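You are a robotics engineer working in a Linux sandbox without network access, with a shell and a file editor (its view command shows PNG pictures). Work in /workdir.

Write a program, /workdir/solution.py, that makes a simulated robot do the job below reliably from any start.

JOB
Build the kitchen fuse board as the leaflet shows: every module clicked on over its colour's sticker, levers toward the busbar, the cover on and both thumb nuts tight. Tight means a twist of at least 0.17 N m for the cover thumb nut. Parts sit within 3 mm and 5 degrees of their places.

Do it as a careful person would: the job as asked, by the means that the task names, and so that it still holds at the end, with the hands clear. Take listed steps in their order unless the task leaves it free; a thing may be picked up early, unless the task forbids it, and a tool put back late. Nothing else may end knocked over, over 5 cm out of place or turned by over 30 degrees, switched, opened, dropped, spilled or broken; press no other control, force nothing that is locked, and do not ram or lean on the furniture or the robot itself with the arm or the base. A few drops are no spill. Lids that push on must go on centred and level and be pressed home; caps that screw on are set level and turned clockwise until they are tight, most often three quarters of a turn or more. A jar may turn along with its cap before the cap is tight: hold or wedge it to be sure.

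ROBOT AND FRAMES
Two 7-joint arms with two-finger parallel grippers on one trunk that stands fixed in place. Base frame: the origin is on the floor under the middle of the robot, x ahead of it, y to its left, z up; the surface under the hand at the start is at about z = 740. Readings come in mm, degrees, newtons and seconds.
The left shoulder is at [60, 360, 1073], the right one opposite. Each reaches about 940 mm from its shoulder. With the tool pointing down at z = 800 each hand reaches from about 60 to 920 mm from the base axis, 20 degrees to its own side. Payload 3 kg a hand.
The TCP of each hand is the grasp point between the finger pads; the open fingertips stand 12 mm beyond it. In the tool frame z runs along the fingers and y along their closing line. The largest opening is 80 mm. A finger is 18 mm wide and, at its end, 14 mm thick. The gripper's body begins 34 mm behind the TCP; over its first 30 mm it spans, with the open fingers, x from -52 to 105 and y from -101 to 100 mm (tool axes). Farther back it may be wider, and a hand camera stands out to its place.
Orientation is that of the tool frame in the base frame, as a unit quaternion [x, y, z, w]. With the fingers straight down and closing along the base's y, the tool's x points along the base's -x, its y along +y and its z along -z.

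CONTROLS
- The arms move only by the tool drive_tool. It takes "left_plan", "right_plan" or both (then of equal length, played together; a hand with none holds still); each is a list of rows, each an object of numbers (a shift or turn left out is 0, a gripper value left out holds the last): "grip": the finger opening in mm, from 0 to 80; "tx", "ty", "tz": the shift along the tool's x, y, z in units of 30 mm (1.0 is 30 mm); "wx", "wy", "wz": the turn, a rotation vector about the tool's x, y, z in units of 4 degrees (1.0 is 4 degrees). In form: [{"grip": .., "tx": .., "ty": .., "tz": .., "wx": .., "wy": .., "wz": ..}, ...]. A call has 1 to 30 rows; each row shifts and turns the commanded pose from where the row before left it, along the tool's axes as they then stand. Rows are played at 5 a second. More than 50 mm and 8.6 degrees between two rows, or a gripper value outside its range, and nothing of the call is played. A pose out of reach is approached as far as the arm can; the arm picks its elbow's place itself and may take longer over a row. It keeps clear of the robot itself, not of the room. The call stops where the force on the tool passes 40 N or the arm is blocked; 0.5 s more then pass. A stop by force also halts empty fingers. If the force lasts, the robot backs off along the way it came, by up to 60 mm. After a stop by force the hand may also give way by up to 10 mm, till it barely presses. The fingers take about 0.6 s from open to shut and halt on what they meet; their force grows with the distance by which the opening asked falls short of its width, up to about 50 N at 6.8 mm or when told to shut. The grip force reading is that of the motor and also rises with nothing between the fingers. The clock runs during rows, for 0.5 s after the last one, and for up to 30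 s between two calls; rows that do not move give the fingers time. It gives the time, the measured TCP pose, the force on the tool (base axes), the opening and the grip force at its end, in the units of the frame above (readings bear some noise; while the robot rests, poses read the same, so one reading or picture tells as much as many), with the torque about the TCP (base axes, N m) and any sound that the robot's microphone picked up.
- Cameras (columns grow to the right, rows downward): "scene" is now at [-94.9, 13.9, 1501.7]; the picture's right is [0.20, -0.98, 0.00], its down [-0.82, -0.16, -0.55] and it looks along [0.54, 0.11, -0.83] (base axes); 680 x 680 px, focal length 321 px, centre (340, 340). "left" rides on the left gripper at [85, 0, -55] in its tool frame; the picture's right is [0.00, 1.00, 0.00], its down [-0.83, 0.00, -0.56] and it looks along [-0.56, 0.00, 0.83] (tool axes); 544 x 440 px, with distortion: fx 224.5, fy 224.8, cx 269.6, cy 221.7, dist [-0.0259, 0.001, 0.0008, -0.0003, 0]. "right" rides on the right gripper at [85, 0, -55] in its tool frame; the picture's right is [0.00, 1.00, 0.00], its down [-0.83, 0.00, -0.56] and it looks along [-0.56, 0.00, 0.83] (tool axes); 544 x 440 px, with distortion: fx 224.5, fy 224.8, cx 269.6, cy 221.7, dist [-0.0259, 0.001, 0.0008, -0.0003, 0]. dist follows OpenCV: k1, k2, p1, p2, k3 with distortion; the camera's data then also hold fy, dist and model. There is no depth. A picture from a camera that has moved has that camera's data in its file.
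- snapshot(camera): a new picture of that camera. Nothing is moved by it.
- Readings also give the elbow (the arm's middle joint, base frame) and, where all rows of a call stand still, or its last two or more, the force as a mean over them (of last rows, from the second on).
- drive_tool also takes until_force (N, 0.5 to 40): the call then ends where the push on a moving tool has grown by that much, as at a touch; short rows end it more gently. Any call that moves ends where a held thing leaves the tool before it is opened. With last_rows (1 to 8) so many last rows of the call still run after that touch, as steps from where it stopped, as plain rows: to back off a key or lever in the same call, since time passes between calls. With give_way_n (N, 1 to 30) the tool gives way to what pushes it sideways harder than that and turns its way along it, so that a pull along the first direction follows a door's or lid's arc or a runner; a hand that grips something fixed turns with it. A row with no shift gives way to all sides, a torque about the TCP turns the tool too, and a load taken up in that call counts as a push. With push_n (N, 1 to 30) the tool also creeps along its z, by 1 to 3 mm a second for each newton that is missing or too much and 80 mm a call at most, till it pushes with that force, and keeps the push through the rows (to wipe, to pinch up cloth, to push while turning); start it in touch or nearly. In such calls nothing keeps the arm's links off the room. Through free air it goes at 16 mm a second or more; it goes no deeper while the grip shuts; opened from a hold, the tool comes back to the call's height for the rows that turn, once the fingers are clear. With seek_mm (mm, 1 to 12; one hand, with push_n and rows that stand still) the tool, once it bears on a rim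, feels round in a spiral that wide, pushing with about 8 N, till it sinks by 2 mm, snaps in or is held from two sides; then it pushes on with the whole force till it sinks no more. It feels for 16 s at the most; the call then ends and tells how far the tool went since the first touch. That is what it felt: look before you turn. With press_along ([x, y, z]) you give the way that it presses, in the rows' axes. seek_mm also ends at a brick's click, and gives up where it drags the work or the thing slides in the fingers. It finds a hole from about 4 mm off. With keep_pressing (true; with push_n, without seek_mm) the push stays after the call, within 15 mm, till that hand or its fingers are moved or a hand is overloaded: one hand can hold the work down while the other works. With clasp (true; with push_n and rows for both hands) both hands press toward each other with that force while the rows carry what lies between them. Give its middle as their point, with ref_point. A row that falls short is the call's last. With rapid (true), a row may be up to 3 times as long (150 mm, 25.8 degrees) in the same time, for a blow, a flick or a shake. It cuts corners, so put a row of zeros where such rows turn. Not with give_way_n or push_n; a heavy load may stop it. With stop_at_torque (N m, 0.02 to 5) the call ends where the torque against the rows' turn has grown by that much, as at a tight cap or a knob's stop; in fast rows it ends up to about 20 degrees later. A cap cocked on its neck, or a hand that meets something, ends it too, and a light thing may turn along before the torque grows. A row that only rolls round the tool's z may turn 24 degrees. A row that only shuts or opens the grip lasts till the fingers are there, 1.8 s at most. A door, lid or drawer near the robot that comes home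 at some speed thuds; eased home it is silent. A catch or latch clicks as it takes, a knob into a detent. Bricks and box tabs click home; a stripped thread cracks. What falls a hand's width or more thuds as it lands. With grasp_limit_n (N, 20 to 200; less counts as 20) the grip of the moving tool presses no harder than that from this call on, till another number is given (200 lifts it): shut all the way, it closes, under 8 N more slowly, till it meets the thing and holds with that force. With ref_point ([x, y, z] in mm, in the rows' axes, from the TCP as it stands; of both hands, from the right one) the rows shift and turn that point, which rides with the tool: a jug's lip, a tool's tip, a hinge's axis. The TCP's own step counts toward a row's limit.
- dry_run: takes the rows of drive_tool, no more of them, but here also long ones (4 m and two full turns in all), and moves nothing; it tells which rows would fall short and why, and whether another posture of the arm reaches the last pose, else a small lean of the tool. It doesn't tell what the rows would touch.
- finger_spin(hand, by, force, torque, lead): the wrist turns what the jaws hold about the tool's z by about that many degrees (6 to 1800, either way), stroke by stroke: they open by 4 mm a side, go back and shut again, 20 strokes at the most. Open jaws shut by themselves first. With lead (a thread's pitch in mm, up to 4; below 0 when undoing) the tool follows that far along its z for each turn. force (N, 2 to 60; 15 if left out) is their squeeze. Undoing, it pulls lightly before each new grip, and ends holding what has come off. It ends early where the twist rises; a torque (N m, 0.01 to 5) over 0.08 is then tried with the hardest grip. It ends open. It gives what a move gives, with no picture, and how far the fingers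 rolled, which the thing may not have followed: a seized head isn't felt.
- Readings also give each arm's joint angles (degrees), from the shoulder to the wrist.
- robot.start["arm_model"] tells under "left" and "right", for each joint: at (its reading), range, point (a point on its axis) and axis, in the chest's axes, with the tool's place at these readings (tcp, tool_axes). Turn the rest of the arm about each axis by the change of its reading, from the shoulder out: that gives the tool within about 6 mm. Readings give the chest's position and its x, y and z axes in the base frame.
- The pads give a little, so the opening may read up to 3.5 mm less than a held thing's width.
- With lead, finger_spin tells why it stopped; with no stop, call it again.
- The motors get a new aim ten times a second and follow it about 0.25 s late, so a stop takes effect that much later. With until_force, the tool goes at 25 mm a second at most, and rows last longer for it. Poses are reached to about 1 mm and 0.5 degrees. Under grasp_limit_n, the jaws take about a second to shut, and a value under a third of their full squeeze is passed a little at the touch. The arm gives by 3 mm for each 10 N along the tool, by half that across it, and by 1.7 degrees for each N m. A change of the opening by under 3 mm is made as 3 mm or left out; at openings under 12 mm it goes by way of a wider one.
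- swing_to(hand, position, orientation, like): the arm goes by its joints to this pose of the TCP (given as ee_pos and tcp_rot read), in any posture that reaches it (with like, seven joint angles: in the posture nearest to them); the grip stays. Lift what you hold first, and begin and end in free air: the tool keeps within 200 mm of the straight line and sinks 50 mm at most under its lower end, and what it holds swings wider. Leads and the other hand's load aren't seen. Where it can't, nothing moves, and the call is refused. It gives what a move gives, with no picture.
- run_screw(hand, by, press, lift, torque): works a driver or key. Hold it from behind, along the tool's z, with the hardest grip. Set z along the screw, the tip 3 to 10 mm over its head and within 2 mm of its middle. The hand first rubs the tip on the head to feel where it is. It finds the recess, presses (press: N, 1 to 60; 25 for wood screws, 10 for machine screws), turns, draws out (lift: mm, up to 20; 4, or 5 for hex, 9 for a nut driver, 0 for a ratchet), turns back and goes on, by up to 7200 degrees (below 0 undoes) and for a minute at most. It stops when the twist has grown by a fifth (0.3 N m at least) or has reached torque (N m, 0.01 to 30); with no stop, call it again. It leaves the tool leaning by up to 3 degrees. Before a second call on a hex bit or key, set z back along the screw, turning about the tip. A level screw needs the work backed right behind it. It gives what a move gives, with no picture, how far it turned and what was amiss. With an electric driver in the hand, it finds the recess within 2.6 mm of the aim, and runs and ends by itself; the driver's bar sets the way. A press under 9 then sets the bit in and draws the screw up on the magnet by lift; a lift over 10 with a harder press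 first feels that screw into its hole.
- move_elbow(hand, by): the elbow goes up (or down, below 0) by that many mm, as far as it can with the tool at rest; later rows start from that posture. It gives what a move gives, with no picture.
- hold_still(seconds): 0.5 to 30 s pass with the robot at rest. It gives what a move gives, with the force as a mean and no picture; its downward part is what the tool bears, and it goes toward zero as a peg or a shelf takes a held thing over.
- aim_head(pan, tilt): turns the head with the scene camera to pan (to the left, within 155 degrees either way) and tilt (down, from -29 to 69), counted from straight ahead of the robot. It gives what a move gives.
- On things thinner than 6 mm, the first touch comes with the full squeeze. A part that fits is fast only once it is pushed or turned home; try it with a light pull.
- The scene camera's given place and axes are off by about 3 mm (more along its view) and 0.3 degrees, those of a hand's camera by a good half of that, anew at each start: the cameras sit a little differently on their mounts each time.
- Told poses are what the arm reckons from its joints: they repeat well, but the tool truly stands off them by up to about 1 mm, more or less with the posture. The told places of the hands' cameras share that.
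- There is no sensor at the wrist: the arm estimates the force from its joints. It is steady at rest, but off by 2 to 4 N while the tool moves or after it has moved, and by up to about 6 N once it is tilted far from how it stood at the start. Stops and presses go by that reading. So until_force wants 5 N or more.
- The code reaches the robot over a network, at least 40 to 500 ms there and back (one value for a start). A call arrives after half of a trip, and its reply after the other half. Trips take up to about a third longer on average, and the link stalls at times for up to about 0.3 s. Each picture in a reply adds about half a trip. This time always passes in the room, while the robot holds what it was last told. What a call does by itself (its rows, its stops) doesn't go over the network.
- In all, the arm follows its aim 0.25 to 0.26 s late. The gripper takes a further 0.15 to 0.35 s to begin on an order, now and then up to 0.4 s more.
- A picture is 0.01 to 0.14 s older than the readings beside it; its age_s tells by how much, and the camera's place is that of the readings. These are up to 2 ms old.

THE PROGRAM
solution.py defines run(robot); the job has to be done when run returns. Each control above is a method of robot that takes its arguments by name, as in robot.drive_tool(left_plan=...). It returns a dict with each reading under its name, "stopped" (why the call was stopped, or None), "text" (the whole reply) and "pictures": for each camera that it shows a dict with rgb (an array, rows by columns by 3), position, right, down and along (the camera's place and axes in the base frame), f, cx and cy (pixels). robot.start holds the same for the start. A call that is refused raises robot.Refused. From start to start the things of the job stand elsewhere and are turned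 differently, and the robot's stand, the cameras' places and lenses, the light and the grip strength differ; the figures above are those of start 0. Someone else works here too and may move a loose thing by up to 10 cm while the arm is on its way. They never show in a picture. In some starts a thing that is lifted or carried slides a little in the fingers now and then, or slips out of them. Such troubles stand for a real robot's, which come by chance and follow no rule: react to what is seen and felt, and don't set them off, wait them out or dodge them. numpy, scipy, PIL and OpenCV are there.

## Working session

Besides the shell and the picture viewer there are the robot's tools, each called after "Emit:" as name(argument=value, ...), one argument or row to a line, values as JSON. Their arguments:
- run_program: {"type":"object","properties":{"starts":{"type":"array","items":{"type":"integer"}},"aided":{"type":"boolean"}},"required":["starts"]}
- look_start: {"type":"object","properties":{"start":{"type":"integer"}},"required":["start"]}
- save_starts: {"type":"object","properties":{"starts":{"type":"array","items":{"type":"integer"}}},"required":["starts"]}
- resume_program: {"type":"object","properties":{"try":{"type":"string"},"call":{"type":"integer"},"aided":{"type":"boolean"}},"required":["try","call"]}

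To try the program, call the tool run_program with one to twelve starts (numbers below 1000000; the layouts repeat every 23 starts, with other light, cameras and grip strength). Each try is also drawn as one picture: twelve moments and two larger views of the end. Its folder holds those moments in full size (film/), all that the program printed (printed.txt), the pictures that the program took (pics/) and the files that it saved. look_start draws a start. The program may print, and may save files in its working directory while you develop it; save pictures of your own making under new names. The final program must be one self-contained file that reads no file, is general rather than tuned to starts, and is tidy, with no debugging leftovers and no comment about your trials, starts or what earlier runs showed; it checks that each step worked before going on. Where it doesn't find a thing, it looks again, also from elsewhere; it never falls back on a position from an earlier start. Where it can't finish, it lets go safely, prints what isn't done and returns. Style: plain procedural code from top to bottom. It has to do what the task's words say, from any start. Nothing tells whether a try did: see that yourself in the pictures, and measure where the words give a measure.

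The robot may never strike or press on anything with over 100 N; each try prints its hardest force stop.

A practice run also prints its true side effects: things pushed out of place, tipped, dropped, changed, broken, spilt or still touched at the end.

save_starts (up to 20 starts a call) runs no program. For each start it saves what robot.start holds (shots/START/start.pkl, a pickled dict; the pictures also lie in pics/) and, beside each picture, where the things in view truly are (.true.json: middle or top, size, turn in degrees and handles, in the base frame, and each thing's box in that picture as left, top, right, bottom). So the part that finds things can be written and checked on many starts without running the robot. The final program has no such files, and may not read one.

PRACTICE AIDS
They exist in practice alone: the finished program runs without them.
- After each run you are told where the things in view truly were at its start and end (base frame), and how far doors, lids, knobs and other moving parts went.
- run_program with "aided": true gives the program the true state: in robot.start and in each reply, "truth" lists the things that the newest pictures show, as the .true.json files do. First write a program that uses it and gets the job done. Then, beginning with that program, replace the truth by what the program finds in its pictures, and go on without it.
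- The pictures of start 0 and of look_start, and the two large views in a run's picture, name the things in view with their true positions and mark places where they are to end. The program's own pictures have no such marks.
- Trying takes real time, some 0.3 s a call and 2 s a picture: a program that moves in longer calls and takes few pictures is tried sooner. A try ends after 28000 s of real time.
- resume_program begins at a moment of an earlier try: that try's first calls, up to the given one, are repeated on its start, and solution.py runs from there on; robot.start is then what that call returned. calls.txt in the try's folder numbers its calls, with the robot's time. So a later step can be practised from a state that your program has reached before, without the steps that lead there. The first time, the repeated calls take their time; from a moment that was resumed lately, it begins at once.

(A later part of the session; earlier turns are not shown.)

```bash
cd /workdir; cat src/60_plan.py src/70_survey.py
```

```text
# ---------------------------------------------------------------- choosing hands and grasps
# A grasp is the tool's pose in the frame of the thing. A site is a block with the axis across which the fingers close.

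def sites(kind):
    if kind.endswith('module'):
        half = MODELS[kind]['boxes'][0, 1, 0]
        return [(block(half, 22.5, (48, 66)), 1), (block(half, 22.5, (20, 66)), 0), (block(half, (-3, 17), (6, 66)), 2)]
    if kind.endswith(' bar'):
        return [(block(7, 27, (0, 22)), 1), (block(7, 12, (0, 22)), 0)]
    return {'end stop': [(block(4.5, 24, (6, 38)), 1), (block(4.5, 12, (6, 38)), 0)],
            'grommet': [(block(6, 15, (0, 23)), 0), (block(6, 15, (0, 23)), 1)],
            'busbar': [(block(about(-1, 11), (-3.65, 12.25), (18, 27)), 1), (block(10, 3.75, (0, 27)), 2)],
            'nut': [(block(12, 3, (3, 16)), 0)],
            'cover': [*((block(9, span, (24, 28)), 1) for span in ((23, 80), (-80, -23))),
                      *((block(span, 9, (24, 28)), 0) for span in ((99.6, 125), (-125, -99.6)))]}[kind]


def tools_at(site, yaw, pitch):
    """Tool poses that bring the pads onto the site and miss the table, each with its worth, the best first."""
    pad = np.stack(np.meshgrid(np.arange(-8.0, 9, 2), [0], np.arange(-4.5, 11, 2)), -1).reshape(-1, 3)
    middle, found = hand_pose((*site.mean(0)[:2], site[1, 2]), yaw, pitch), []
    lowest = max(2.3 - over_table(middle, finger_boxes(0)), 3 - over_table(middle, body_boxes()))
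    for offset in range(-10, 17 if pitch > 40 else 11, 2):
        for rise in (-8, -4.5, -1.5, 1.5, 3.5, 5.5, 8):
            tool = middle.copy()
            tool[:3, 3] += offset * np.cos(np.radians(yaw)), offset * np.sin(np.radians(yaw)), rise
            touch = apply(tool, pad)
            area = 4.0 * ((touch > site[0]) & (touch < site[1])).all(1).sum()
            if area >= 28 and rise > lowest:
                found.append((10 * min(1, area / 130) ** 0.5 - 0.2 * abs(offset) - 0.05 * abs(rise) - 0.05 * abs(pitch), tool))
    return sorted(found, key=lambda entry: -entry[0])


def misses(tool, width, own):
    """Whether the open hand gets down to that pose past the table and the points of the thing itself."""
    fingers = finger_boxes(width + 5)
    return (over_table(tool, fingers) > 2.3 and over_table(tool, body_boxes()) > 3 and -46 < yaw_pitch(tool)[1] < 61
            and clearance(tool, np.concatenate([fingers, body_boxes()]), own, 0.6))


def own_grasps(kind, turn):
    """For a thing resting that way: groups of like grasps that miss the table and the thing itself, the best first."""
    key = MODELS[kind]['boxes'].tobytes(), turn
    if key not in GRASPS:
        pose = raised(resting(kind, turn), JOB['table'])
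        own, GRASPS[key] = top_points({'kind': kind, 'pose': pose}), []
        for number, ((box, _), axis) in enumerate(sites(kind)):
            site, width = np.sort(apply(pose, box), 0), box[1, axis] - box[0, axis]
            heading = np.degrees(np.arctan2(-pose[0, axis], pose[1, axis]))
            for yaw in (heading, heading + 180) if abs(pose[2, axis]) < 0.5 else ():
                for pitch in UPRIGHT_PITCHES if turn in UPRIGHT else LYING_PITCHES:
                    group = [{'worth': worth - number, 'grasp': np.linalg.inv(pose) @ tool, 'width': width, 'site': number}
                             for worth, tool in tools_at(site, yaw, pitch) if misses(tool, width, own)]
                    for spin in (0, 30, 60, 90, 120, 150) if kind == 'nut' and turn in UPRIGHT else (0,):
                        GRASPS[key] += [[dict(hold, grasp=flat(0, 0, 0, spin) @ hold['grasp']) for hold in group]] if group else []
    return GRASPS[key]


def tool_at(pose, hold):
    """The tool's pose where it takes a thing at that pose. With a skew, the shutting fingers turn the thing."""
    tool = pose @ hold['grasp']
    return flat(*tool[:3, 3], hold['skew']) @ frame(-tool[:3, 3]) @ tool if 'skew' in hold else tool


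def ways_to_take(thing):
    """Groups of grasps for the thing as it rests or leans."""
    if not rests_flat(thing):
        own = top_points(thing)
        return [[hold for hold in group if misses(thing['pose'] @ hold['grasp'], hold['width'], own)]
                for turn in turns_near(thing)[:2] for group in own_grasps(thing['kind'], turn)]
    groups = own_grasps(thing['kind'], turn_of(thing))
    far = min(stretch(hand, hand_pose(centre_of(thing), 0)) for hand in SIDE) > STRETCH + 40
    return groups + [[dict(hold, skew=skew, worth=hold['worth'] - 4) for hold in group]
                     for skew in ((15, -15) if far else ()) for group in groups if group[0]['site'] == 0 and group[0]['width'] < 55]


def reach(hand, tools, points):
    """For each tool pose the degrees that the arm has to spare there and just above; below 0 where it cannot go."""
    joints, spare = inverse(hand, np.concatenate([tools, raised(tools, 90)]))
    spare = spare.reshape(2, -1).min(0)
    wrists = tools[:, :2, 3] - 300 * tools[:, :2, 2]
    apart = np.hypot(wrists[:, 0] - SHOULDER[0], wrists[:, 1] + SIDE[hand] * SHOULDER[1]) > 225
    apart &= SIDE[hand] * wrists[:, 1] > -SHOULDER[1] - 0.5 * (wrists[:, 0] - 300)
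    return np.array([s if free and s > 2 and arm_clearance(hand, q, points) > 4 else -1 for q, s, free in zip(joints, spare, apart)])


def opening_for(tool, width, points):
    """The finger opening that leaves most room on both sides of the fingers, and that room."""
    best = 0, 0
    for slack in (7, 4.5, 3):
        room = min(slack, hand_clearance(tool, width + 2 * slack, points))
        best = max(best, (room, width + 2 * slack))
        if room == slack:
            break
    return best


def on_rail(kind):
    return kind.endswith('module') or kind == 'end stop'


def aside(kind, seat, gap):
    """The seat, moved along the rail away from the neighbour that is on it already."""
    if kind == 'end stop':
        gap = 1.0 if seat[0, 3] > 0 else -0.4
    return frame((gap * (on_rail(kind) and kind != 'red module'), 0, 0)) @ seat


def seat_room(kind, seat, hold, points):
    """The clearance of the hand where it brings the thing into the case and where it lets go."""
    before, after = (raised(JOB['case']['pose'] @ aside(kind, seat, gap), LET_GO.get(kind, 0)) @ hold['grasp'] for gap in (GAP, 0))
    if abs(after[2, 1]) > 0.3 or abs(yaw_pitch(after)[1]) > (1 if kind in ('nut', 'cover') else 38):
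        return 0
    return min(hand_clearance(tool, hold['width'] + slack, points) for tool, slack in ((before, 0), (after, 0), (after, RELEASE)))


def best_of(group, rate):
    """The grasp of a group with the highest worth once rate (0 to 6, or None) is added."""
    best = None
    for hold in group:
        if best and hold['worth'] + 6 <= best['worth']:
            break
        rated = rate(hold)
        if rated and (not best or rated['worth'] > best['worth']):
            best = rated
    return best


def around(points, centre, extra):
    """Those of the points that a hand at the centre may meet."""
    return points[np.hypot(*(points[:, :2] - centre[:2]).T) < 175 + extra]


def takeable(thing, hold, points):
    tool = tool_at(thing['pose'], hold)
    short = STRETCH - min(stretch(hand, tool) for hand in SIDE)
    room, gap = opening_for(tool, hold['width'] + 10 * ('skew' in hold), points) if short > 0 else (0, 0)
    return dict(hold, gap=gap, worth=hold['worth'] + 0.6 * min(room, 5) + 0.3 * min(short - 15, 0)) if room >= 1.5 else None


def failures(hand, tool):
    """How often in this step a move has failed that began with about that pose of that hand."""
    return sum(other == hand and np.linalg.norm(tool[:3, 3] - pose[:3, 3]) < 20 and np.trace(tool[:3, :3].T @ pose[:3, :3]) > 2.9
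               for other, pose in JOB['failed'])


def with_hands(thing, holds, points):
    """The holds once for each hand that reaches both the thing and the hold's goal, if it has one."""
    options, tools = [], np.array([tool_at(thing['pose'], hold) for hold in holds])
    for hand in SIDE if holds else ():
        spare, failed = reach(hand, tools, points), [failures(hand, tool) for tool in tools]
        if 'goal' in holds[0]:
            spare = np.minimum(spare, reach(hand, np.array([hold['goal'] @ hold['grasp'] for hold in holds]), points))
        options += [dict(hold, hand=hand, worth=hold['worth'] + 0.15 * min(s, 25) + 0.5 * (hand == JOB['hand']) - 3 * count)
                    for hold, s, count in zip(holds, spare, failed) if s > 0 and count < 2]
    return sorted(options, key=lambda option: -option['worth'])


def direct_plan(thing, task):
    """One grasp that takes the thing and puts it into the case."""
    if turn_of(thing) not in UPRIGHT or not rests_flat(thing):
        return None
    holds, rooms, points = [], task['rooms'], task['points']
    for seat in task['seats']:
        there, here = (around(points, centre, MODELS[thing['kind']]['radius']) for centre in ((JOB['case']['pose'] @ seat)[:3, 3], centre_of(thing)))

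        def rate(hold):
            key = id(seat), id(hold)
            if key not in rooms:
                rooms[key] = seat_room(thing['kind'], seat, hold, there)
            hold = rooms[key] and takeable(thing, hold, here)
            return hold and dict(hold, seat=seat, goal=JOB['case']['pose'] @ seat, worth=hold['worth'] + 1.2 * min(rooms[key], 2.5))
        holds += [best_of(group, rate) for group in own_grasps(thing['kind'], UPRIGHT[0]) if group[0]['site'] == 0]
    options = with_hands(thing, [hold for hold in holds if hold], points)
    return options[0] if options else None


def set_downs(thing, turns, points):
    """Ways to take the thing and stand it on an open place, turned one of those ways; the best first."""
    kind, goals = thing['kind'], []
    spots, groups = free_spots(points, MODELS[kind]['radius'] * (0.7 if kind == 'cover' else 1)), ways_to_take(thing)
    for turn in turns:
        rest = raised(resting(kind, turn), JOB['table'])

        def rate(hold):
            tool = rest @ hold['grasp']
            spare = min(over_table(tool, finger_boxes(0)) + 2, over_table(tool, body_boxes()))
            if abs(tool[2, 1]) < 0.1 and spare > 3.5 and -46 < yaw_pitch(tool)[1] < 61:
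                hold = takeable(thing, hold, points)
                return hold and dict(hold, worth=hold['worth'] + 0.3 * min(spare, 10))
            return None
        holds = [best_of(group, rate) for group in groups]
        for hold in with_hands(thing, [hold for hold in holds if hold], points)[:5]:
            places = [(flat(x, y, 0, yaw) @ rest, room) for x, y, room in spots for yaw in range(0, 360, 30)]
            if places:
                spare = inverse(hold['hand'], np.array([place for place, _ in places]) @ hold['grasp'])[1]
                goals += [dict(hold, goal=place, worth=hold['worth'] + 0.15 * min(s, 30) + 0.04 * room
                               - 0.012 * np.linalg.norm(place[:2, 3] - (480, SIDE[hold['hand']] * 200)))
                          for (place, room), s in zip(places, spare) if s > 5]
    offered = []
    for option in sorted(goals, key=lambda goal: -goal['worth'])[:600]:
        tool, place = option['goal'] @ option['grasp'], option['goal']
        if (not any(np.linalg.norm(place[:3, 3] - other[:3, 3]) < 90 and np.trace(place[:3, :3].T @ other[:3, :3]) > 2.5 for other in offered)
                and hand_clearance(tool, option['gap'], points) >= 7 and clearance(place, MODELS[kind]['boxes'], points) >= 12
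                and reach(option['hand'], tool[None], points)[0] > 0):
            offered.append(place)
            yield option


def plan(thing, task, moves):
    """The first of so many moves that bring the thing into the case, or None."""
    if moves == 1:
        return direct_plan(thing, task)
    turns = UPRIGHT if moves == 2 else [turn for turn in SIDES + ENDS if turn == turn_of(thing) or turn_of(thing) not in SIDES]
    for _, option in zip(range(12 if moves == 2 else 6), set_downs(thing, turns, task['points'])):
        if plan(dict(thing, pose=option['goal']), task, moves - 1):
            return option
    return None


def shortest_plan(things, seats, without=()):
    """One of the things and the first move of its shortest way into the case, or None."""
    tasks = [{'seats': seats, 'points': obstacles(others_than(thing, *without)), 'rooms': {}} for thing in things]
    for moves in (1, 2, 3):
        options = [(thing, plan(thing, task, moves)) for thing, task in zip(things, tasks)]
        options = [entry for entry in options if entry[1]]
        if options:
            return max(options, key=lambda entry: entry[1]['worth'])
    return None


def clearing_plan(thing, seats):
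    """A part that keeps the hand from the thing or its seat, and the move that stands it aside, or None."""
    places = np.array([centre_of(thing)[:2], (JOB['case']['pose'] @ seats[0])[:2, 3]])

    def distance(other):
        return np.linalg.norm(top_points(other)[:, None, :2] - places, axis=2).min()
    near = sorted((other for other in others_than(thing, JOB['case']) if distance(other) < 120), key=lambda other: distance(other) - top_of(other))
    count = next((count for count in range(1, len(near) + 1) if shortest_plan([thing], seats, near[:count])), 0)
    for other in near[:count][::-1]:
        for option in set_downs(other, dict.fromkeys(UPRIGHT + [turn_of(other)]), obstacles(others_than(other))):
            if distance(dict(other, pose=option['goal'])) > 130:
                return other, option
    return None


def fetching_plan(thing, seats):
    """The thing and any move that brings it out into the open, or None."""
    options = set_downs(thing, turns_near(thing)[:1 if rests_flat(thing) else 2], obstacles(others_than(thing)))
    return next(((thing, option) for option in options), None)


def next_move(kind, seats):
    """A thing and a move that helps to get one of that kind into its seat, or None."""
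    things = [thing for thing in JOB['things'] if thing['kind'] == kind]
    detours = (detour(thing, seats) for detour in (clearing_plan, fetching_plan) for thing in things)
    return shortest_plan(things, seats) or next(filter(None, detours), None)


def steps():
    """The leaflet's order: each kind with the poses, in the case, that it may take there."""
    order = [('grommet', x, 78.5, 7, 90) for x in (-52, 0, 52)]
    order += [('busbar', *BUSBAR, 3, 0), ('neutral bar', *SOCKETS['neutral bar'], 3, 90), ('earth bar', *SOCKETS['earth bar'], 3, 90)]
    order += [(colour + ' module', x, 0, 6, 0) for colour, x, _ in RAIL]
    order += [('end stop', x, 0, 6, 0) for x in (-104, 104)] + [('cover', 0, 0, 30, 0)] + [('nut', x, y, 58, 0) for x, y in STUDS]
    return [(kind, [flat(x, y, z, yaw + turn) for turn in (range(0, 360, 45) if kind == 'nut' else (0, 180) if kind in TWO_WAY else (0,))])
            for kind, x, y, z, yaw in order]

# ---------------------------------------------------------------- looking round and getting about

def look(hand):
    picture = JOB['robot'].snapshot(camera=hand)['pictures'][hand]
    log_look(picture, hand)  #dev
    return make_view(picture, hand, JOB['reply'][hand + '_ee_pos'], opening(hand))


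def standing():
    """All known things but the one in the hand."""
    return others_than(JOB['load']) if JOB['load'] else JOB['things']


def way_is_clear(hand, start, end, points):
    """Whether hand, arm and load miss everything while the joints go from start to end."""
    joints, load = np.linspace(start, end, int(abs(end - start).max() / 4) + 2), JOB['load']
    for angles, tool in zip(joints, raised(forward(hand, joints)[0], -10)):
        if load:
            pose, boxes = tool @ np.linalg.inv(load['grasp']), MODELS[load['kind']]['boxes']
            if over_table(pose, boxes) < 12 or clearance(pose, boxes, points) < 12:
                return False
        if over_table(tool, body_boxes()) < 30 or hand_clearance(tool, opening(hand), points) < 12 or arm_clearance(hand, angles, points) < 0:
            return False
    return True


def load_gone():
    return bool(JOB['load']) and abs(opening(JOB['hand']) - JOB['load']['opening']) > 2.5


def rise(hand, goal, least):
    """Goes up until the way to above the goal is clear; gives the pose there and its joint angles."""
    points, lifts = obstacles(standing()), np.arange(0, 361, 30)
    ends, end_spare = inverse(hand, np.array([raised(goal, lift) for lift in lifts]))
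    for _ in range(4):
        here = tool_now(hand)
        starts, start_spare = inverse(hand, np.array([raised(here, lift) for lift in lifts]))
        starts[0], start_spare[0] = joints_now(hand), 1
        pairs = sorted(((a, b) for a in np.flatnonzero(start_spare > 0) for b in np.flatnonzero(end_spare > 0)), key=sum)
        clear = (pair for pair in pairs if lifts[pair[1]] >= least and way_is_clear(hand, starts[pair[0]], ends[pair[1]], points))
        first, last = next(clear, pairs[-1] if pairs else (0, 0))
        note('travel', hand, goal[:3, 3], np.round(yaw_pitch(goal)), 'lifts', lifts[first], lifts[last], 'HIGHEST' if not pairs or (first, last) == pairs[-1] else '')  #dev
        if first == 0 or not move(hand, raised(here, lifts[first])):
            break
    return raised(goal, lifts[last]), ends[last]


def travel(hand, goal):
    """Up, across, and down to the goal, on a higher way if one is barred; True if the tool got there."""
    for retry in range(3):
        above, joints = rise(hand, goal, 60 * retry)
        if not load_gone() and swing(hand, above, joints, straight=retry == 1):
            return move(hand, goal)
        if load_gone():
            break
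        move(hand, raised(tool_now(hand), 60))
    return False


def park(hand):
    goal = hand_pose((PARK[0], SIDE[hand] * PARK[1], PARK[2]), 0)
    if np.linalg.norm(tool_now(hand)[:3, 3] - goal[:3, 3]) > 30:
        travel(hand, goal)


def use(hand):
    """Gets the other arm out of the way."""
    park('left' if hand == 'right' else 'right')
    JOB['hand'] = hand


def survey_poses(x, y, yaw, pitch):
    """Each survey looks from slightly different places."""
    x, y = x + 20 * np.cos(2.4 * JOB['surveys']) - 20, y + 45 * np.sin(2.4 * JOB['surveys'])
    return {hand: hand_pose((x, y - 400 * (hand == 'right'), SURVEY_HEIGHT), yaw, pitch) for hand in SIDE}


def survey_pictures():
    """Pictures of the whole table from both hands."""
    if JOB['surveys']:
        for hand in sorted(SIDE, key=lambda hand: hand != JOB['hand']):
            travel(hand, survey_poses(*SURVEY[0])[hand])
    else:
        move_both({hand: raised(tool_now(hand), max(0, SURVEY_HEIGHT - tool_now(hand)[2, 3])) for hand in SIDE})
    call('drive_tool', left_plan=[{'grip': 80.0}], right_plan=[{'grip': 80.0}])
    views = []
    for station in SURVEY:
        move_both(survey_poses(*station))
        views += [look(hand) for hand in SIDE]
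    JOB['surveys'] += 1
    return views


def close_pictures(thing):
    """Pictures from low over the place of a thing, from as many sides as an arm gets to."""
    points, centre = obstacles(JOB['things']), np.append(centre_of(thing)[:2], JOB['table'] + 45)
    tools = np.array([hand_pose(centre, yaw, pitch) @ frame((0, 0, -130)) for yaw in range(0, 360, 30) for pitch in (0, 25, -25, 45)])
    roomy = np.array([hand_clearance(raised(tool, -10), 80, points) >= 12 for tool in tools])
    usable = {hand: tools[roomy & (reach(hand, tools, points) > 8)] for hand in SIDE}
    hand = max(SIDE, key=lambda hand: len(usable[hand]))
    if not len(usable[hand]):
        return []
    eyes = (usable[hand] @ JOB['mounts'][hand])[:, :3, 3] - centre
    chosen = dict.fromkeys(np.linalg.norm(eyes - (x, y, 180), axis=1).argmin() for x, y in ((-80, 0), (0, 80), (80, 0), (0, -80)))
    use(hand)
    set_grip(hand, 80)
    return [look(hand) for index in chosen if travel(hand, usable[hand][index])]


def learn_cameras(views):
    for hand in SIDE:
        own = [view for view in views if view['hand'] == hand]
        JOB['mounts'][hand] = frame(np.median([calibrate(view) for view in own], 0)) @ JOB['mounts'][hand]
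        for view in own:
            view['camera'] = view['tool'] @ JOB['mounts'][hand]
        balance(hand, views)


def survey(doubted=None):
    """Finds the case, the parts that are still to go in, and all else that is in the way. Looks again if one is missing."""
    kinds = ['case'] + [kind for kind, _ in JOB['to do']]
    close = close_pictures(doubted) if doubted else []
    for _ in range(2):
        views = survey_pictures() + close
        if not JOB['tints']:
            learn_cameras(views)
        volume = colour_volume(views, *AREA)
        JOB['over table'] = table_outline(volume)
        found = search(volume, views, kinds, [thing for thing in JOB['things'] if thing is not doubted])
        JOB['things'] = [dict(thing, number=number) for number, thing in enumerate(found)]
        JOB['case'] = next((thing for thing in JOB['things'] if thing['kind'] == 'case'), None)
        JOB['strangers'] = strangers(views, found, JOB['over table'])
        log_survey(views)  #dev
        if sum(thing['merit'] > SURE_MERIT for thing in found) == len(kinds):
            break
```

```bash
cd /workdir; cat src/80_handle.py src/85_insert.py src/90_run.py exp/dev.py
```

```text
# ---------------------------------------------------------------- taking, carrying and setting down

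def seen_again(thing, view, doubt):
    """Finds the thing within doubt (mm) of its place; gives its pose as the view shows it, or None."""
    around, shifts = nearby(centre_of(thing), others_than(thing), 200), np.arange(-doubt, doubt + 0.1)
    starts = likely_poses(thing, view, around, np.eye(3), (shifts, shifts, [0], [0], [0], shifts[::2]), 2)
    tilt = 0.1 if rests_flat(thing) else 0.7
    fits = [fit(dict(thing, pose=pose), [view], np.array([2, 2, 0.5, tilt, tilt, 4]), around) for pose in [thing['pose'], *starts]]
    merits = [fitted['sharpness'] * (0.2 + 0.8 * colour_match(fitted, [view], around)) for fitted in fits]
    fitted = fits[np.argmax(merits * np.r_[1.1, np.ones(len(starts))])]
    log_fit('seen', view, thing, fitted, around, merits)  #dev
    if max(merits) < 0.1:
        return None
    thing['pose'] = level(fitted) if rests_flat(thing) else fitted['pose']
    return fitted['pose']


def take(thing, option):
    """Looks at the thing from close by and grips it; True if it is in the hand."""
    hand = option['hand']
    use(hand)
    set_grip(hand, option['gap'])
    if not travel(hand, raised(tool_at(thing['pose'], option), 90)) or seen_again(thing, look(hand), 8) is None:
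        return False
    seen = seen_again(thing, look(hand), 2) if move(hand, raised(tool_at(thing['pose'], option), 28)) else None
    goal = None if seen is None else tool_at(seen, option)
    if goal is not None and settle(hand, raised(goal, 22), 1) and lower(hand, goal, 0, 9) < 1.5 and settle(hand, goal):
        set_grip(hand, 0)
        x, _, z = (np.linalg.inv(goal) @ tool_now(hand))[:3, 3]
        note('gripped', opening(hand), 'of', option['width'], 'off', (np.linalg.inv(goal) @ tool_now(hand))[:3, 3])  #dev
        if -3.5 < opening(hand) - option['width'] < 2:
            grasp = option['grasp'] @ frame((x, 0, z))
            JOB['load'] = dict(thing, pose=tool_now(hand) @ np.linalg.inv(grasp), grasp=grasp, width=option['width'], opening=opening(hand))
            return True
        set_grip(hand, option['gap'])
    move(hand, raised(tool_now(hand), 60))
    return False


def held():
    """The load where the hand has it now."""
    return dict(JOB['load'], pose=tool_now(JOB['hand']) @ np.linalg.inv(JOB['load']['grasp']))


def see_load(view, refine):
    """Finds the load between the fingers. Unless it is to be refined, its pose is changed only after a slide."""
    load, axes = JOB['load'], view['tool'][:3, :3]
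    start = dict(load, pose=view['tool'] @ np.linalg.inv(load['grasp']))
    around, small = nearby(centre_of(start), standing(), 100), load['kind'] in ('grommet', 'nut')
    if showing_edges(view, start, around).sum() < 0.6 * showing_edges(view, start, []).sum():
        return
    freedom = np.array([1.5, 0.4, 1.5, 2 if load['kind'] == 'cover' else 0.3, 0.3 if small else 0.6, 0.3])
    spans = (np.arange(-9, 9.1), [0], np.arange(-3, 15.1), [0], [0] if small else np.arange(-10, 10.1, 2), [0])
    tries = [(start['pose'], freedom * [0.7, 1, 0.7, 1, 0.3, 0.5]), *((pose, freedom) for pose in likely_poses(start, view, around, axes, spans, 3))]
    fits = [fit(dict(start, pose=pose), [view], free, around, blurs=(1.5, 1, 1, 0.7, 0.7), axes=axes) for pose, free in tries]
    merits = [fitted['sharpness'] * min(fitted['samples'], fits[0]['samples']) for fitted in fits]
    best = np.argmax(merits * np.r_[1.15, np.ones(len(fits) - 1)])
    log_fit('load', view, start, fits[best], around, [fitted['sharpness'] for fitted in fits])  #dev
    if refine or best:
        load['grasp'] = np.linalg.inv(fits[best]['pose']) @ view['tool']


def let_go(gap):
    """Opens the fingers and notes where the load is left."""
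    for thing in JOB['things']:
        if thing['number'] == JOB['load']['number']:
            thing['pose'] = level(held())
    set_grip(JOB['hand'], gap)
    JOB['load'] = None


def set_down(place, gap):
    """Stands the load at that pose on the table; True if it got there."""
    hand = JOB['hand']
    if not travel(hand, raised(place @ JOB['load']['grasp'], 30)) or load_gone():
        return False
    see_load(look(hand), True)
    goal = place @ JOB['load']['grasp']
    move(hand, raised(goal, 12))
    height = lower(hand, goal, -4)
    note('set down at %.1f' % height, 'over table %.1f %.1f' % (over_table(tool_now(hand), finger_boxes(opening(hand))), over_table(tool_now(hand), body_boxes())))  #dev
    if load_gone():
        return False
    let_go(gap)
    move(hand, raised(tool_now(hand), 40))
    return True


def put_back(gap):
    """Empties the hand: what it still holds goes back where it came from, or else to an open place."""
    hand, load = JOB['hand'], JOB['load']
    spots = free_spots(obstacles(standing()), MODELS[load['kind']]['radius'])[:4]
    set_grip(hand, 0)
    note('put back', opening(hand))  #dev
    for x, y in [centre_of(load)[:2], *(spot[:2] for spot in spots)]:
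        load['opening'] = opening(hand)
        if load['opening'] < 2.5 or set_down(frame((*((x, y) - centre_of(load)[:2]), 0)) @ load['pose'], gap):
            break
    else:
        lower(hand, raised(tool_now(hand), JOB['table'] - tool_now(hand)[2, 3]), 12)
    JOB['load'] = None
    set_grip(hand, gap)
    move(hand, raised(tool_now(hand), 40))

# ---------------------------------------------------------------- putting things into the case

def see_case(view, hiding):
    """Corrects the case's pose from the view, in which that thing hides a part of it; False if the case is not there."""
    case = JOB['case']
    around = [hiding, *nearby(centre_of(case), others_than(case, hiding), 200)]
    fitted = fit(case, [view], np.array([3, 3, 0.8, 0.15, 0.15, 2]), around, blurs=(4, 3, 2, 1.5, 1, 0.7, 0.7))
    log_fit('case', view, case, fitted, around, [])  #dev
    if fitted['sharpness'] < 0.27:
        return False
    case['pose'], JOB['case as seen'] = level(fitted), fitted['pose']
    return True


def sight(refine):
    """Looks at load and case together; False if one of them is gone."""
    if load_gone():
        return False
    view = look(JOB['hand'])
    see_load(view, refine)
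    return see_case(view, held())


def tool_for(pose):
    """The tool's pose that brings the load to that pose in the case."""
    return JOB['case as seen'] @ pose @ JOB['load']['grasp']


def bring_over(seat):
    """Brings the load by sight to just above where it begins to enter its seat."""
    hand, kind = JOB['hand'], JOB['load']['kind']
    wide, height = aside(kind, seat, 3), ENTRY.get(kind, 6) + 4
    JOB['case as seen'] = JOB['case']['pose']
    if not travel(hand, tool_for(raised(wide, HOVER))) or not sight(True) or not settle(hand, tool_for(raised(wide, HOVER - 3)), 1):
        return False
    if lower(hand, tool_for(wide), height, 9) > height + 2:
        note('blocked')  #dev
        move(hand, raised(tool_now(hand), 5))
    return sight(False) and settle(hand, tool_for(raised(wide, height)), 0.4)


def enter_rail(seat):
    """Lets the load down astride the rail, feeling for it if need be; True if it got there."""
    hand, kind = JOB['hand'], JOB['load']['kind']
    for shift in (0, 0.8, -0.8, 1.6, -1.6, 2.4, -2.4):
        goal = tool_for(aside(kind, frame((0, shift, 0)) @ seat, 3))
        if shift:
            settle(hand, raised(goal, 9), 0.4)
        height = lower(hand, goal, 1.5)
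        rep('lowered %.1f' % shift, goal)  #dev
        if height < 3.5:
            return True
    return False


def click_on(seat):
    """Slides the load along the rail to its place and presses; True once it snaps on."""
    hand, along = JOB['hand'], JOB['case']['pose'][:3, 0]
    away = -1 if seat[0, 3] < RAIL[0][1] else 1
    for place in (aside(JOB['load']['kind'], seat, GAP), *(frame((away * gap, 0, 0)) @ seat for gap in (0, 1.6, -1))):
        shift = along @ (tool_for(place) - tool_now(hand))[:3, 3]
        if 'snap' in JOB['sounds'] or load_gone() or not move(hand, frame(along * shift) @ tool_now(hand), step=1):
            break
        press(hand, PRESS)
        rep('pressed', tool_for(seat))  #dev
    return 'snap' in JOB['sounds']


def enter_socket(seat):
    """Lets the load down into its seat, feeling for it if need be; True if it went in."""
    hand, kind = JOB['hand'], JOB['load']['kind']
    goal, lowest = tool_for(seat), LET_GO.get(kind, 0)
    inside = (lowest + ENTRY[kind]) / 2 + 3 * (kind in ('nut', 'cover'))
    height = lower(hand, goal, lowest)
    rep('lowered', goal)  #dev
    if height > inside and kind != 'cover':
        down = (-tool_now(hand)[2, :3]).tolist()
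        call('drive_tool', **{hand + '_plan': [{}] * 3}, push_n=9, seek_mm=3, press_along=down)
        height = tool_now(hand)[2, 3] - goal[2, 3]
        rep('sought', goal)  #dev
    return height <= inside


def poke(hand, point, most):
    """Presses on that point of the case with the shut fingertips; gives the height over it at which they bear."""
    tool = tool_now(hand)
    tip = apply(tool, [(-np.clip(100 * tool[2, 0], -9, 9), 0, 12)])[0]
    goal = frame(apply(JOB['case as seen'], [point])[0] - tip) @ tool
    set_grip(hand, 0)
    settle(hand, raised(goal, 25))
    height = lower(hand, goal, -4)
    if height > -3:
        press(hand, most)
    rep('poked from %.1f' % height, goal)  #dev
    height = tool_now(hand)[2, 3] - goal[2, 3]
    move(hand, raised(goal, 40))
    return height


def press_neighbours(seat):
    """Presses on the modules next to the seat until each that was heard to come off has snapped on again."""
    done = [x for colour, x, _ in RAIL if x <= seat[0, 3] or all(kind != colour + ' module' for kind, _ in JOB['to do'])]
    for x in sorted(done, key=lambda x: abs(x - seat[0, 3] + 1))[:3]:
        if JOB['sounds'].count('snap') <= JOB['sounds'].count('pop'):
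            poke(JOB['hand'], (x, 12, 72), PRESS)
    return JOB['sounds'].count('snap') > JOB['sounds'].count('pop')


def seen_in_place(thing, seat):
    """Looks at a thing that has been put in, twice if in doubt, and notes where it is; True unless it is seen to be amiss."""
    hand, case = JOB['hand'], JOB['case']
    for _ in range(2):
        view = look(hand)
        see_case(view, dict(thing, pose=case['pose'] @ seat))
        place = JOB['case as seen'] @ seat
        fits = [fit(dict(thing, pose=raised(place, height)), [view], np.full(6, 2.0), [case])
                for height in ((0, 8, 16) if thing['kind'] == 'cover' else (0,))]
        fitted = max(fits, key=lambda fitted: fitted['sharpness'])
        miss, thing['pose'] = np.linalg.inv(place) @ fitted['pose'], fitted['pose']
        log_fit('after', view, dict(thing, pose=place), fitted, [case], [fitted['sharpness'] for fitted in fits])  #dev
        note('   seated', miss[:3, 3], rotation_vector(miss))  #dev
        near = (abs(miss[:3, 3]) < (3, 3, 5 if thing['kind'] == 'nut' else 3.5)).all() and np.linalg.norm(rotation_vector(miss)) < 5
        if fitted['samples'] < 20 or near and fitted['sharpness'] > 0.18:
            return True
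        move(hand, raised(tool_now(hand), 25))
    return False


def roll(hand, by, step, **options):
    """Turns the tool clockwise about its own axis."""
    count = int(abs(by) / step) + 1
    call('drive_tool', **{hand + '_plan': [{'wz': float(by / count / 4)}] * count}, **options)


def free_stroke(hand, centre):
    """The yaws at which the longest stroke at that place begins and ends."""
    points = around(obstacles(standing()), centre, 60)
    middle = bearing(hand, frame(centre)) + SIDE[hand] * (EASY_LOW[6] + EASY_HIGH[6]) / 2
    yaws = middle + np.arange(120, -121, -10)
    tools = np.array([hand_pose(centre, yaw) for yaw in yaws])
    free = (reach(hand, tools, points) > 0) & [clearance(tool, body_boxes(), points) >= 7 for tool in tools]
    runs = np.split(np.arange(len(yaws)), np.flatnonzero(np.diff(free)) + 1)
    longest = max(runs, key=lambda run: free[run].sum())
    return yaws[longest[0]], yaws[longest[-1]]


def wind_back(hand, goal):
    set_grip(hand, 32)
    roll(hand, -wrap(np.diff([yaw_pitch(pose)[0] for pose in line_to(hand, goal)])).sum(), 20)
    move(hand, goal)


def screw_on(seat):
    """Turns the nut down, stroke by stroke; True once it has twice been felt to be tight."""
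    hand = JOB['hand']
    centre = np.append(tool_now(hand)[:2, 3], tool_for(seat)[2, 3] + 3)
    first, last = free_stroke(hand, centre)
    note('stroke', first, last)  #dev
    for _ in range(int(1950 / max(first - last, 30))):
        wind_back(hand, hand_pose(centre, first))
        set_grip(hand, 0)
        roll(hand, first - last, 15, push_n=5, stop_at_torque=0.45)
    twists = []
    for _ in range(int(1500 / max(first - last, 30)) + 2):
        wind_back(hand, hand_pose(centre, first))
        call('finger_spin', hand=hand, by=float(max(first - last, 30)), force=15, lead=1.0)
        note('spun', tool_now(hand)[:3, 3] - centre, yaw_pitch(tool_now(hand)))  #dev
        twists += [float(twist) for twist in re.findall(r'([\d.]+) N m', str(JOB['reply']['stopped']))]
        if sum(twist > 1.3 * TIGHT for twist in twists) >= 2:
            return True
    return False


def put_in(seat):
    """Lets the load into its seat and makes it fast; True if that was felt or heard."""
    kind = JOB['load']['kind']
    if on_rail(kind):
        return enter_rail(seat) and click_on(seat)
    if not enter_socket(seat):
        return False
    if kind == 'nut':
        return screw_on(seat)
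    if kind not in LET_GO:
        press(JOB['hand'], 25 if kind == 'busbar' else PRESS)
        rep('pressed', tool_for(seat))  #dev
    return 'snap' in JOB['sounds'] or not kind.endswith(' bar')


def insert(thing, seat):
    """Puts the load into its seat, lets go and checks it; gives the outcome as carry_out does."""
    hand, kind, JOB['sounds'] = JOB['hand'], thing['kind'], ''
    for _ in range(3):
        if load_gone() or not bring_over(seat):
            return 'failed'
        if put_in(seat):
            break
        note('FAILED')  #dev
        move(hand, raised(tool_now(hand), HOVER))
    else:
        return 'failed'
    let_go(JOB['load']['width'] + RELEASE * (2 if kind == 'nut' else 1))
    move(hand, raised(tool_now(hand), 45))
    if kind == 'grommet':
        height = poke(hand, apply(seat, [(0, 0, GROMMET)])[0], 30)
        set_grip(hand, 40)
        if height > 1.7:  # only its grooved end lets it all the way down
            thing['pose'] = JOB['case']['pose'] @ raised(seat, GROMMET + height) @ frame(turn=TOP[0])
            return 'moved'
    if on_rail(kind) and not press_neighbours(seat):
        return 'stuck'
    if not seen_in_place(thing, seat):
        return 'moved' if kind in ('grommet', 'busbar', 'cover') else 'stuck'
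    JOB['things'] = others_than(thing)
    add_to_case(kind, seat)
    return 'seated'

# ---------------------------------------------------------------- the job

def begin(robot):
    start = robot.start
    chest = frame(start['chest position'])
    chest[:3, :3] = np.array(start['chest axes']).T
    mount = frame(CAMERA_AT, (0, CAMERA_LEAN, 0)) @ frame(turn=(0, 0, 90))
    JOB.update({'robot': robot, 'reply': start, 'arms': start['arm_model'], 'chest': chest, 'mounts': dict.fromkeys(SIDE, mount),
                'tints': {}, 'table': 740.0, 'things': [], 'load': None, 'hand': 'left', 'sounds': '', 'surveys': 0, 'to do': steps()})
    for kind, blocks in kind_blocks().items():
        build_model(kind, blocks)


def carry_out(thing, option):
    """Makes one move and leaves the hand empty. Gives 'moved', 'seated', 'failed', or 'stuck' where no new try can help."""
    if not take(thing, option):
        return 'failed'
    if 'seat' in option:
        outcome = insert(thing, option['seat'])
    else:
        outcome = 'moved' if set_down(option['goal'], option['gap']) else 'failed'
    if JOB['load']:
        put_back(option['gap'])
    return outcome


def install(kind, seats):
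    """Gets a thing of that kind into its seat, looking round anew after each failure; True once it is there."""
    JOB['failed'], setbacks = [], 0
    for _ in range(18):
        choice = JOB['case'] and next_move(kind, seats)
        log_choice(kind, choice)  #dev
        outcome = carry_out(*choice) if choice else 'failed'
        if outcome not in ('seated', 'moved'): print(JOB['calls'], kind, outcome)  #dev
        if outcome == 'failed':
            setbacks += 1
            if setbacks > 5:
                break
            if choice:
                JOB['failed'].append((choice[1]['hand'], tool_at(choice[0]['pose'], choice[1])))
            checkpoint(choice)  #dev
            survey(choice[0] if choice else next((thing for thing in JOB['things'] if thing['kind'] == kind), None))
        elif outcome != 'moved':
            return outcome == 'seated'
    return False


def run(robot):
    if not resumed(robot):  #dev
        begin(robot)
        survey()
    checkpoint()  #dev
    while JOB['to do'] and install(*JOB['to do'][0]):
        JOB['to do'].pop(0)
        checkpoint()  #dev
    for hand in sorted(SIDE, key=lambda hand: hand != JOB['hand']):
        park(hand)
    if JOB['to do']:
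        print('Not done:', ', '.join(kind for kind, _ in JOB['to do']))
    else:
        print('The fuse board is built and both nuts are tight.')

import json, pickle, time, os
np.set_printoptions(precision=1, suppress=True, linewidth=250)
JOB['calls'] = 0
LOG = open('log.txt', 'w') if os.environ.get('OFFLINE') is None else None
RESUME = None
def note(*a):
    s = '[%d %.0fs] ' % (JOB['calls'], JOB.get('reply', {}).get('t', 0)) + ' '.join(str(x) for x in a)
    if LOG: LOG.write(s + '\n'); LOG.flush()
    else: print(s)
def extra():
    r = JOB['reply']
    return [l[:260] for l in r['text'].split('\n') if l and not l.startswith(('left_', 'right_', 'chest', 'head', 't:', 'left joints', 'right joints', 'stops so far'))]
def log_call(control, arguments):
    JOB['calls'] += 1
    ex = extra()
    if LOG:
        h = JOB['hand']; t = tool_now(h); C = JOB['case']['pose'] if JOB.get('case') else np.eye(4)
        with open('trace.txt', 'a') as f:
            f.write('%d %s %s %s %s F %s T %s op %s %s %s\n' % (JOB['calls'], control[:5], h[0], (np.linalg.inv(C) @ t)[:3, 3], np.round(yaw_pitch(t), 1), force_now(h) @ C[:3, :3],
                    (100 * np.array(JOB['reply'][h + '_wrist_torque']) @ C[:3, :3]).round(), opening(h), 'STOP' if JOB['reply']['stopped'] else '', [l for l in ex if l.startswith('heard')] or ''))
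    ex = [l.split('; the commanded')[0] for l in ex if 'changed by as much as was asked' not in l]
    if ex: note('   !', control, {k: v for k, v in arguments.items() if k in ('until_force', 'push_n', 'seek_mm')} or '', ex)
def shot(name, view, things, others=()):
    s = 2
    im = cv2.resize((255 * (view['image'][:400] / 255) ** .75).astype(np.uint8), None, fx=s, fy=s, interpolation=cv2.INTER_CUBIC)
    for k, t in enumerate(things):
        P = apply(t['pose'], MODELS[t['kind']]['edges'])
        for q in (project(view, P[showing_edges(view, t, others)])[0] + .5) * s - .5:
            cv2.circle(im, (int(q[0] * 16), int(q[1] * 16)), 10, ((255, 0, 0), (0, 255, 255))[k % 2], -1, cv2.LINE_AA, 4)
    cv2.imwrite('v%04d_%s.jpg' % (JOB['calls'], name), im[:, :, ::-1])
def log_fit(tag, view, start, fitted, around, colour):
    ax = view['tool'][:3, :3] if tag == 'load' else np.eye(3)
    note('  fit', tag, start['kind'], 'shift', (centre_of(fitted) - centre_of(start)) @ ax, 'turn', rotation_vector(fitted['pose'] @ np.linalg.inv(start['pose'])) @ ax,
         'sharp %.2f n %d' % (fitted['sharpness'], fitted['samples']), np.round(colour, 2).tolist() or '')
    cv2.imwrite('i%04d.png' % JOB['calls'], view['image'][:, :, ::-1])
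    with open('fits.pkl', 'ab') as f:
        pickle.dump({'call': JOB['calls'], 'tag': tag, 'kind': start['kind'], 'start': start['pose'], 'pose': fitted['pose'], 'left': len(JOB['to do']),
                     'view': {k: view[k] for k in ('focal', 'centre', 'hand', 'gap', 'tool', 'camera')}, 'around': [{'kind': t['kind'], 'pose': t['pose']} for t in around]}, f)
def log_survey(views):
    JOB.pop('debug', None)
    if JOB['surveys'] > 1:
        keep = [dict({k: v[k] for k in ('focal', 'centre', 'hand', 'gap', 'tool', 'camera')}, image=cv2.imencode('.png', v['image'])[1]) for v in views]
        pickle.dump({'views': keep, 'tints': JOB['tints'], 'things': JOB['things'], 'left': len(JOB['to do'])}, open('survey%04d.pkl' % JOB['calls'], 'wb'))
    note('survey:', '; '.join('%s %s %s %.2f' % (t['kind'], centre_of(t)[:2].round().astype(int), ('up' if turn_of(t) in UPRIGHT else turn_of(t)) if rests_flat(t) else 'ASKEW %s' % t['pose'][2, :3].round(2).tolist(), t['merit']) for t in JOB['things']))
    missing = [k for k, _ in JOB['to do']]
    for t in JOB['things']:
        if t['kind'] in missing: missing.remove(t['kind'])
    if missing or JOB['surveys'] > 1: print('survey', JOB['calls'], missing or '', [t['kind'] for t in JOB['things'] if not rests_flat(t)] or '')
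def log_choice(kind, choice):
    if not choice: note('=== ', kind, 'NO PLAN'); print(kind, 'NO PLAN'); return
    th, o = choice; a = yaw_pitch(tool_at(th['pose'], o)); b = yaw_pitch(o['goal'] @ o['grasp'])
    note('=== ', kind, ('' if th['kind'] == kind else 'CLEAR ' + th['kind']) + ('SKEW' if 'skew' in o else ''), centre_of(th), '%s site %d %s y%d p%d > y%d p%d slack %d worth %.0f' % (o['hand'], o['site'], o['grasp'][:3, 3].round(1), *np.round(a), *np.round(b), o['gap'] - o['width'], o['worth']), 'SEAT' if 'seat' in o else 'to %s' % o['goal'][:2, 3])
def checkpoint(choice=None):
    state = {k: v for k, v in JOB.items() if k not in ('robot', 'reply')}; state['doubted'] = choice and choice[0]
    pickle.dump(state, open('state%04d.pkl' % JOB['calls'], 'wb'))
    note('checkpoint', JOB['to do'][0][0] if JOB['to do'] else '', 'cpu %.0f' % time.process_time())
def resumed(robot):
    if RESUME is None: return False
    import base64, zlib
    JOB.update(pickle.loads(zlib.decompress(base64.b64decode(RESUME))), robot=robot, reply=robot.start)
    for kind, blocks in kind_blocks().items(): build_model(kind, blocks)
    done = steps()[:len(steps()) - len(JOB['to do'])]
    for kind, seats in done: add_to_case(kind, seats[0])
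    JOB['to do'] = steps()[len(done):]; JOB.setdefault('surveys', 1); JOB.setdefault('failed', [])
    if JOB.get('doubted'): survey(JOB.pop('doubted'))
    return True
def rep(tag, goal=None):
    h = JOB['hand']; r = JOB['reply']; t = tool_now(h); C = JOB['case']['pose'][:3, :3]
    note('##', tag, 'off', (t[:3, 3] - goal[:3, 3]) @ C, 'turn', rotation_vector(t @ np.linalg.inv(goal)) @ C, 'F', np.array(r[h + '_contact_force']) @ C, 'op', r[h + '_opening'])
SHOTS = []
def log_look(p, hand):
    JOB['calls'] += 1
    if not JOB['tints']:
        SHOTS.append(dict(p, hand=hand, tcp=JOB['reply'][hand + '_ee_pos'], gap=opening(hand)))
        if len(SHOTS) == 2 * len(SURVEY):
            pickle.dump(SHOTS, open('survey.pkl', 'wb')); SHOTS.clear()
```

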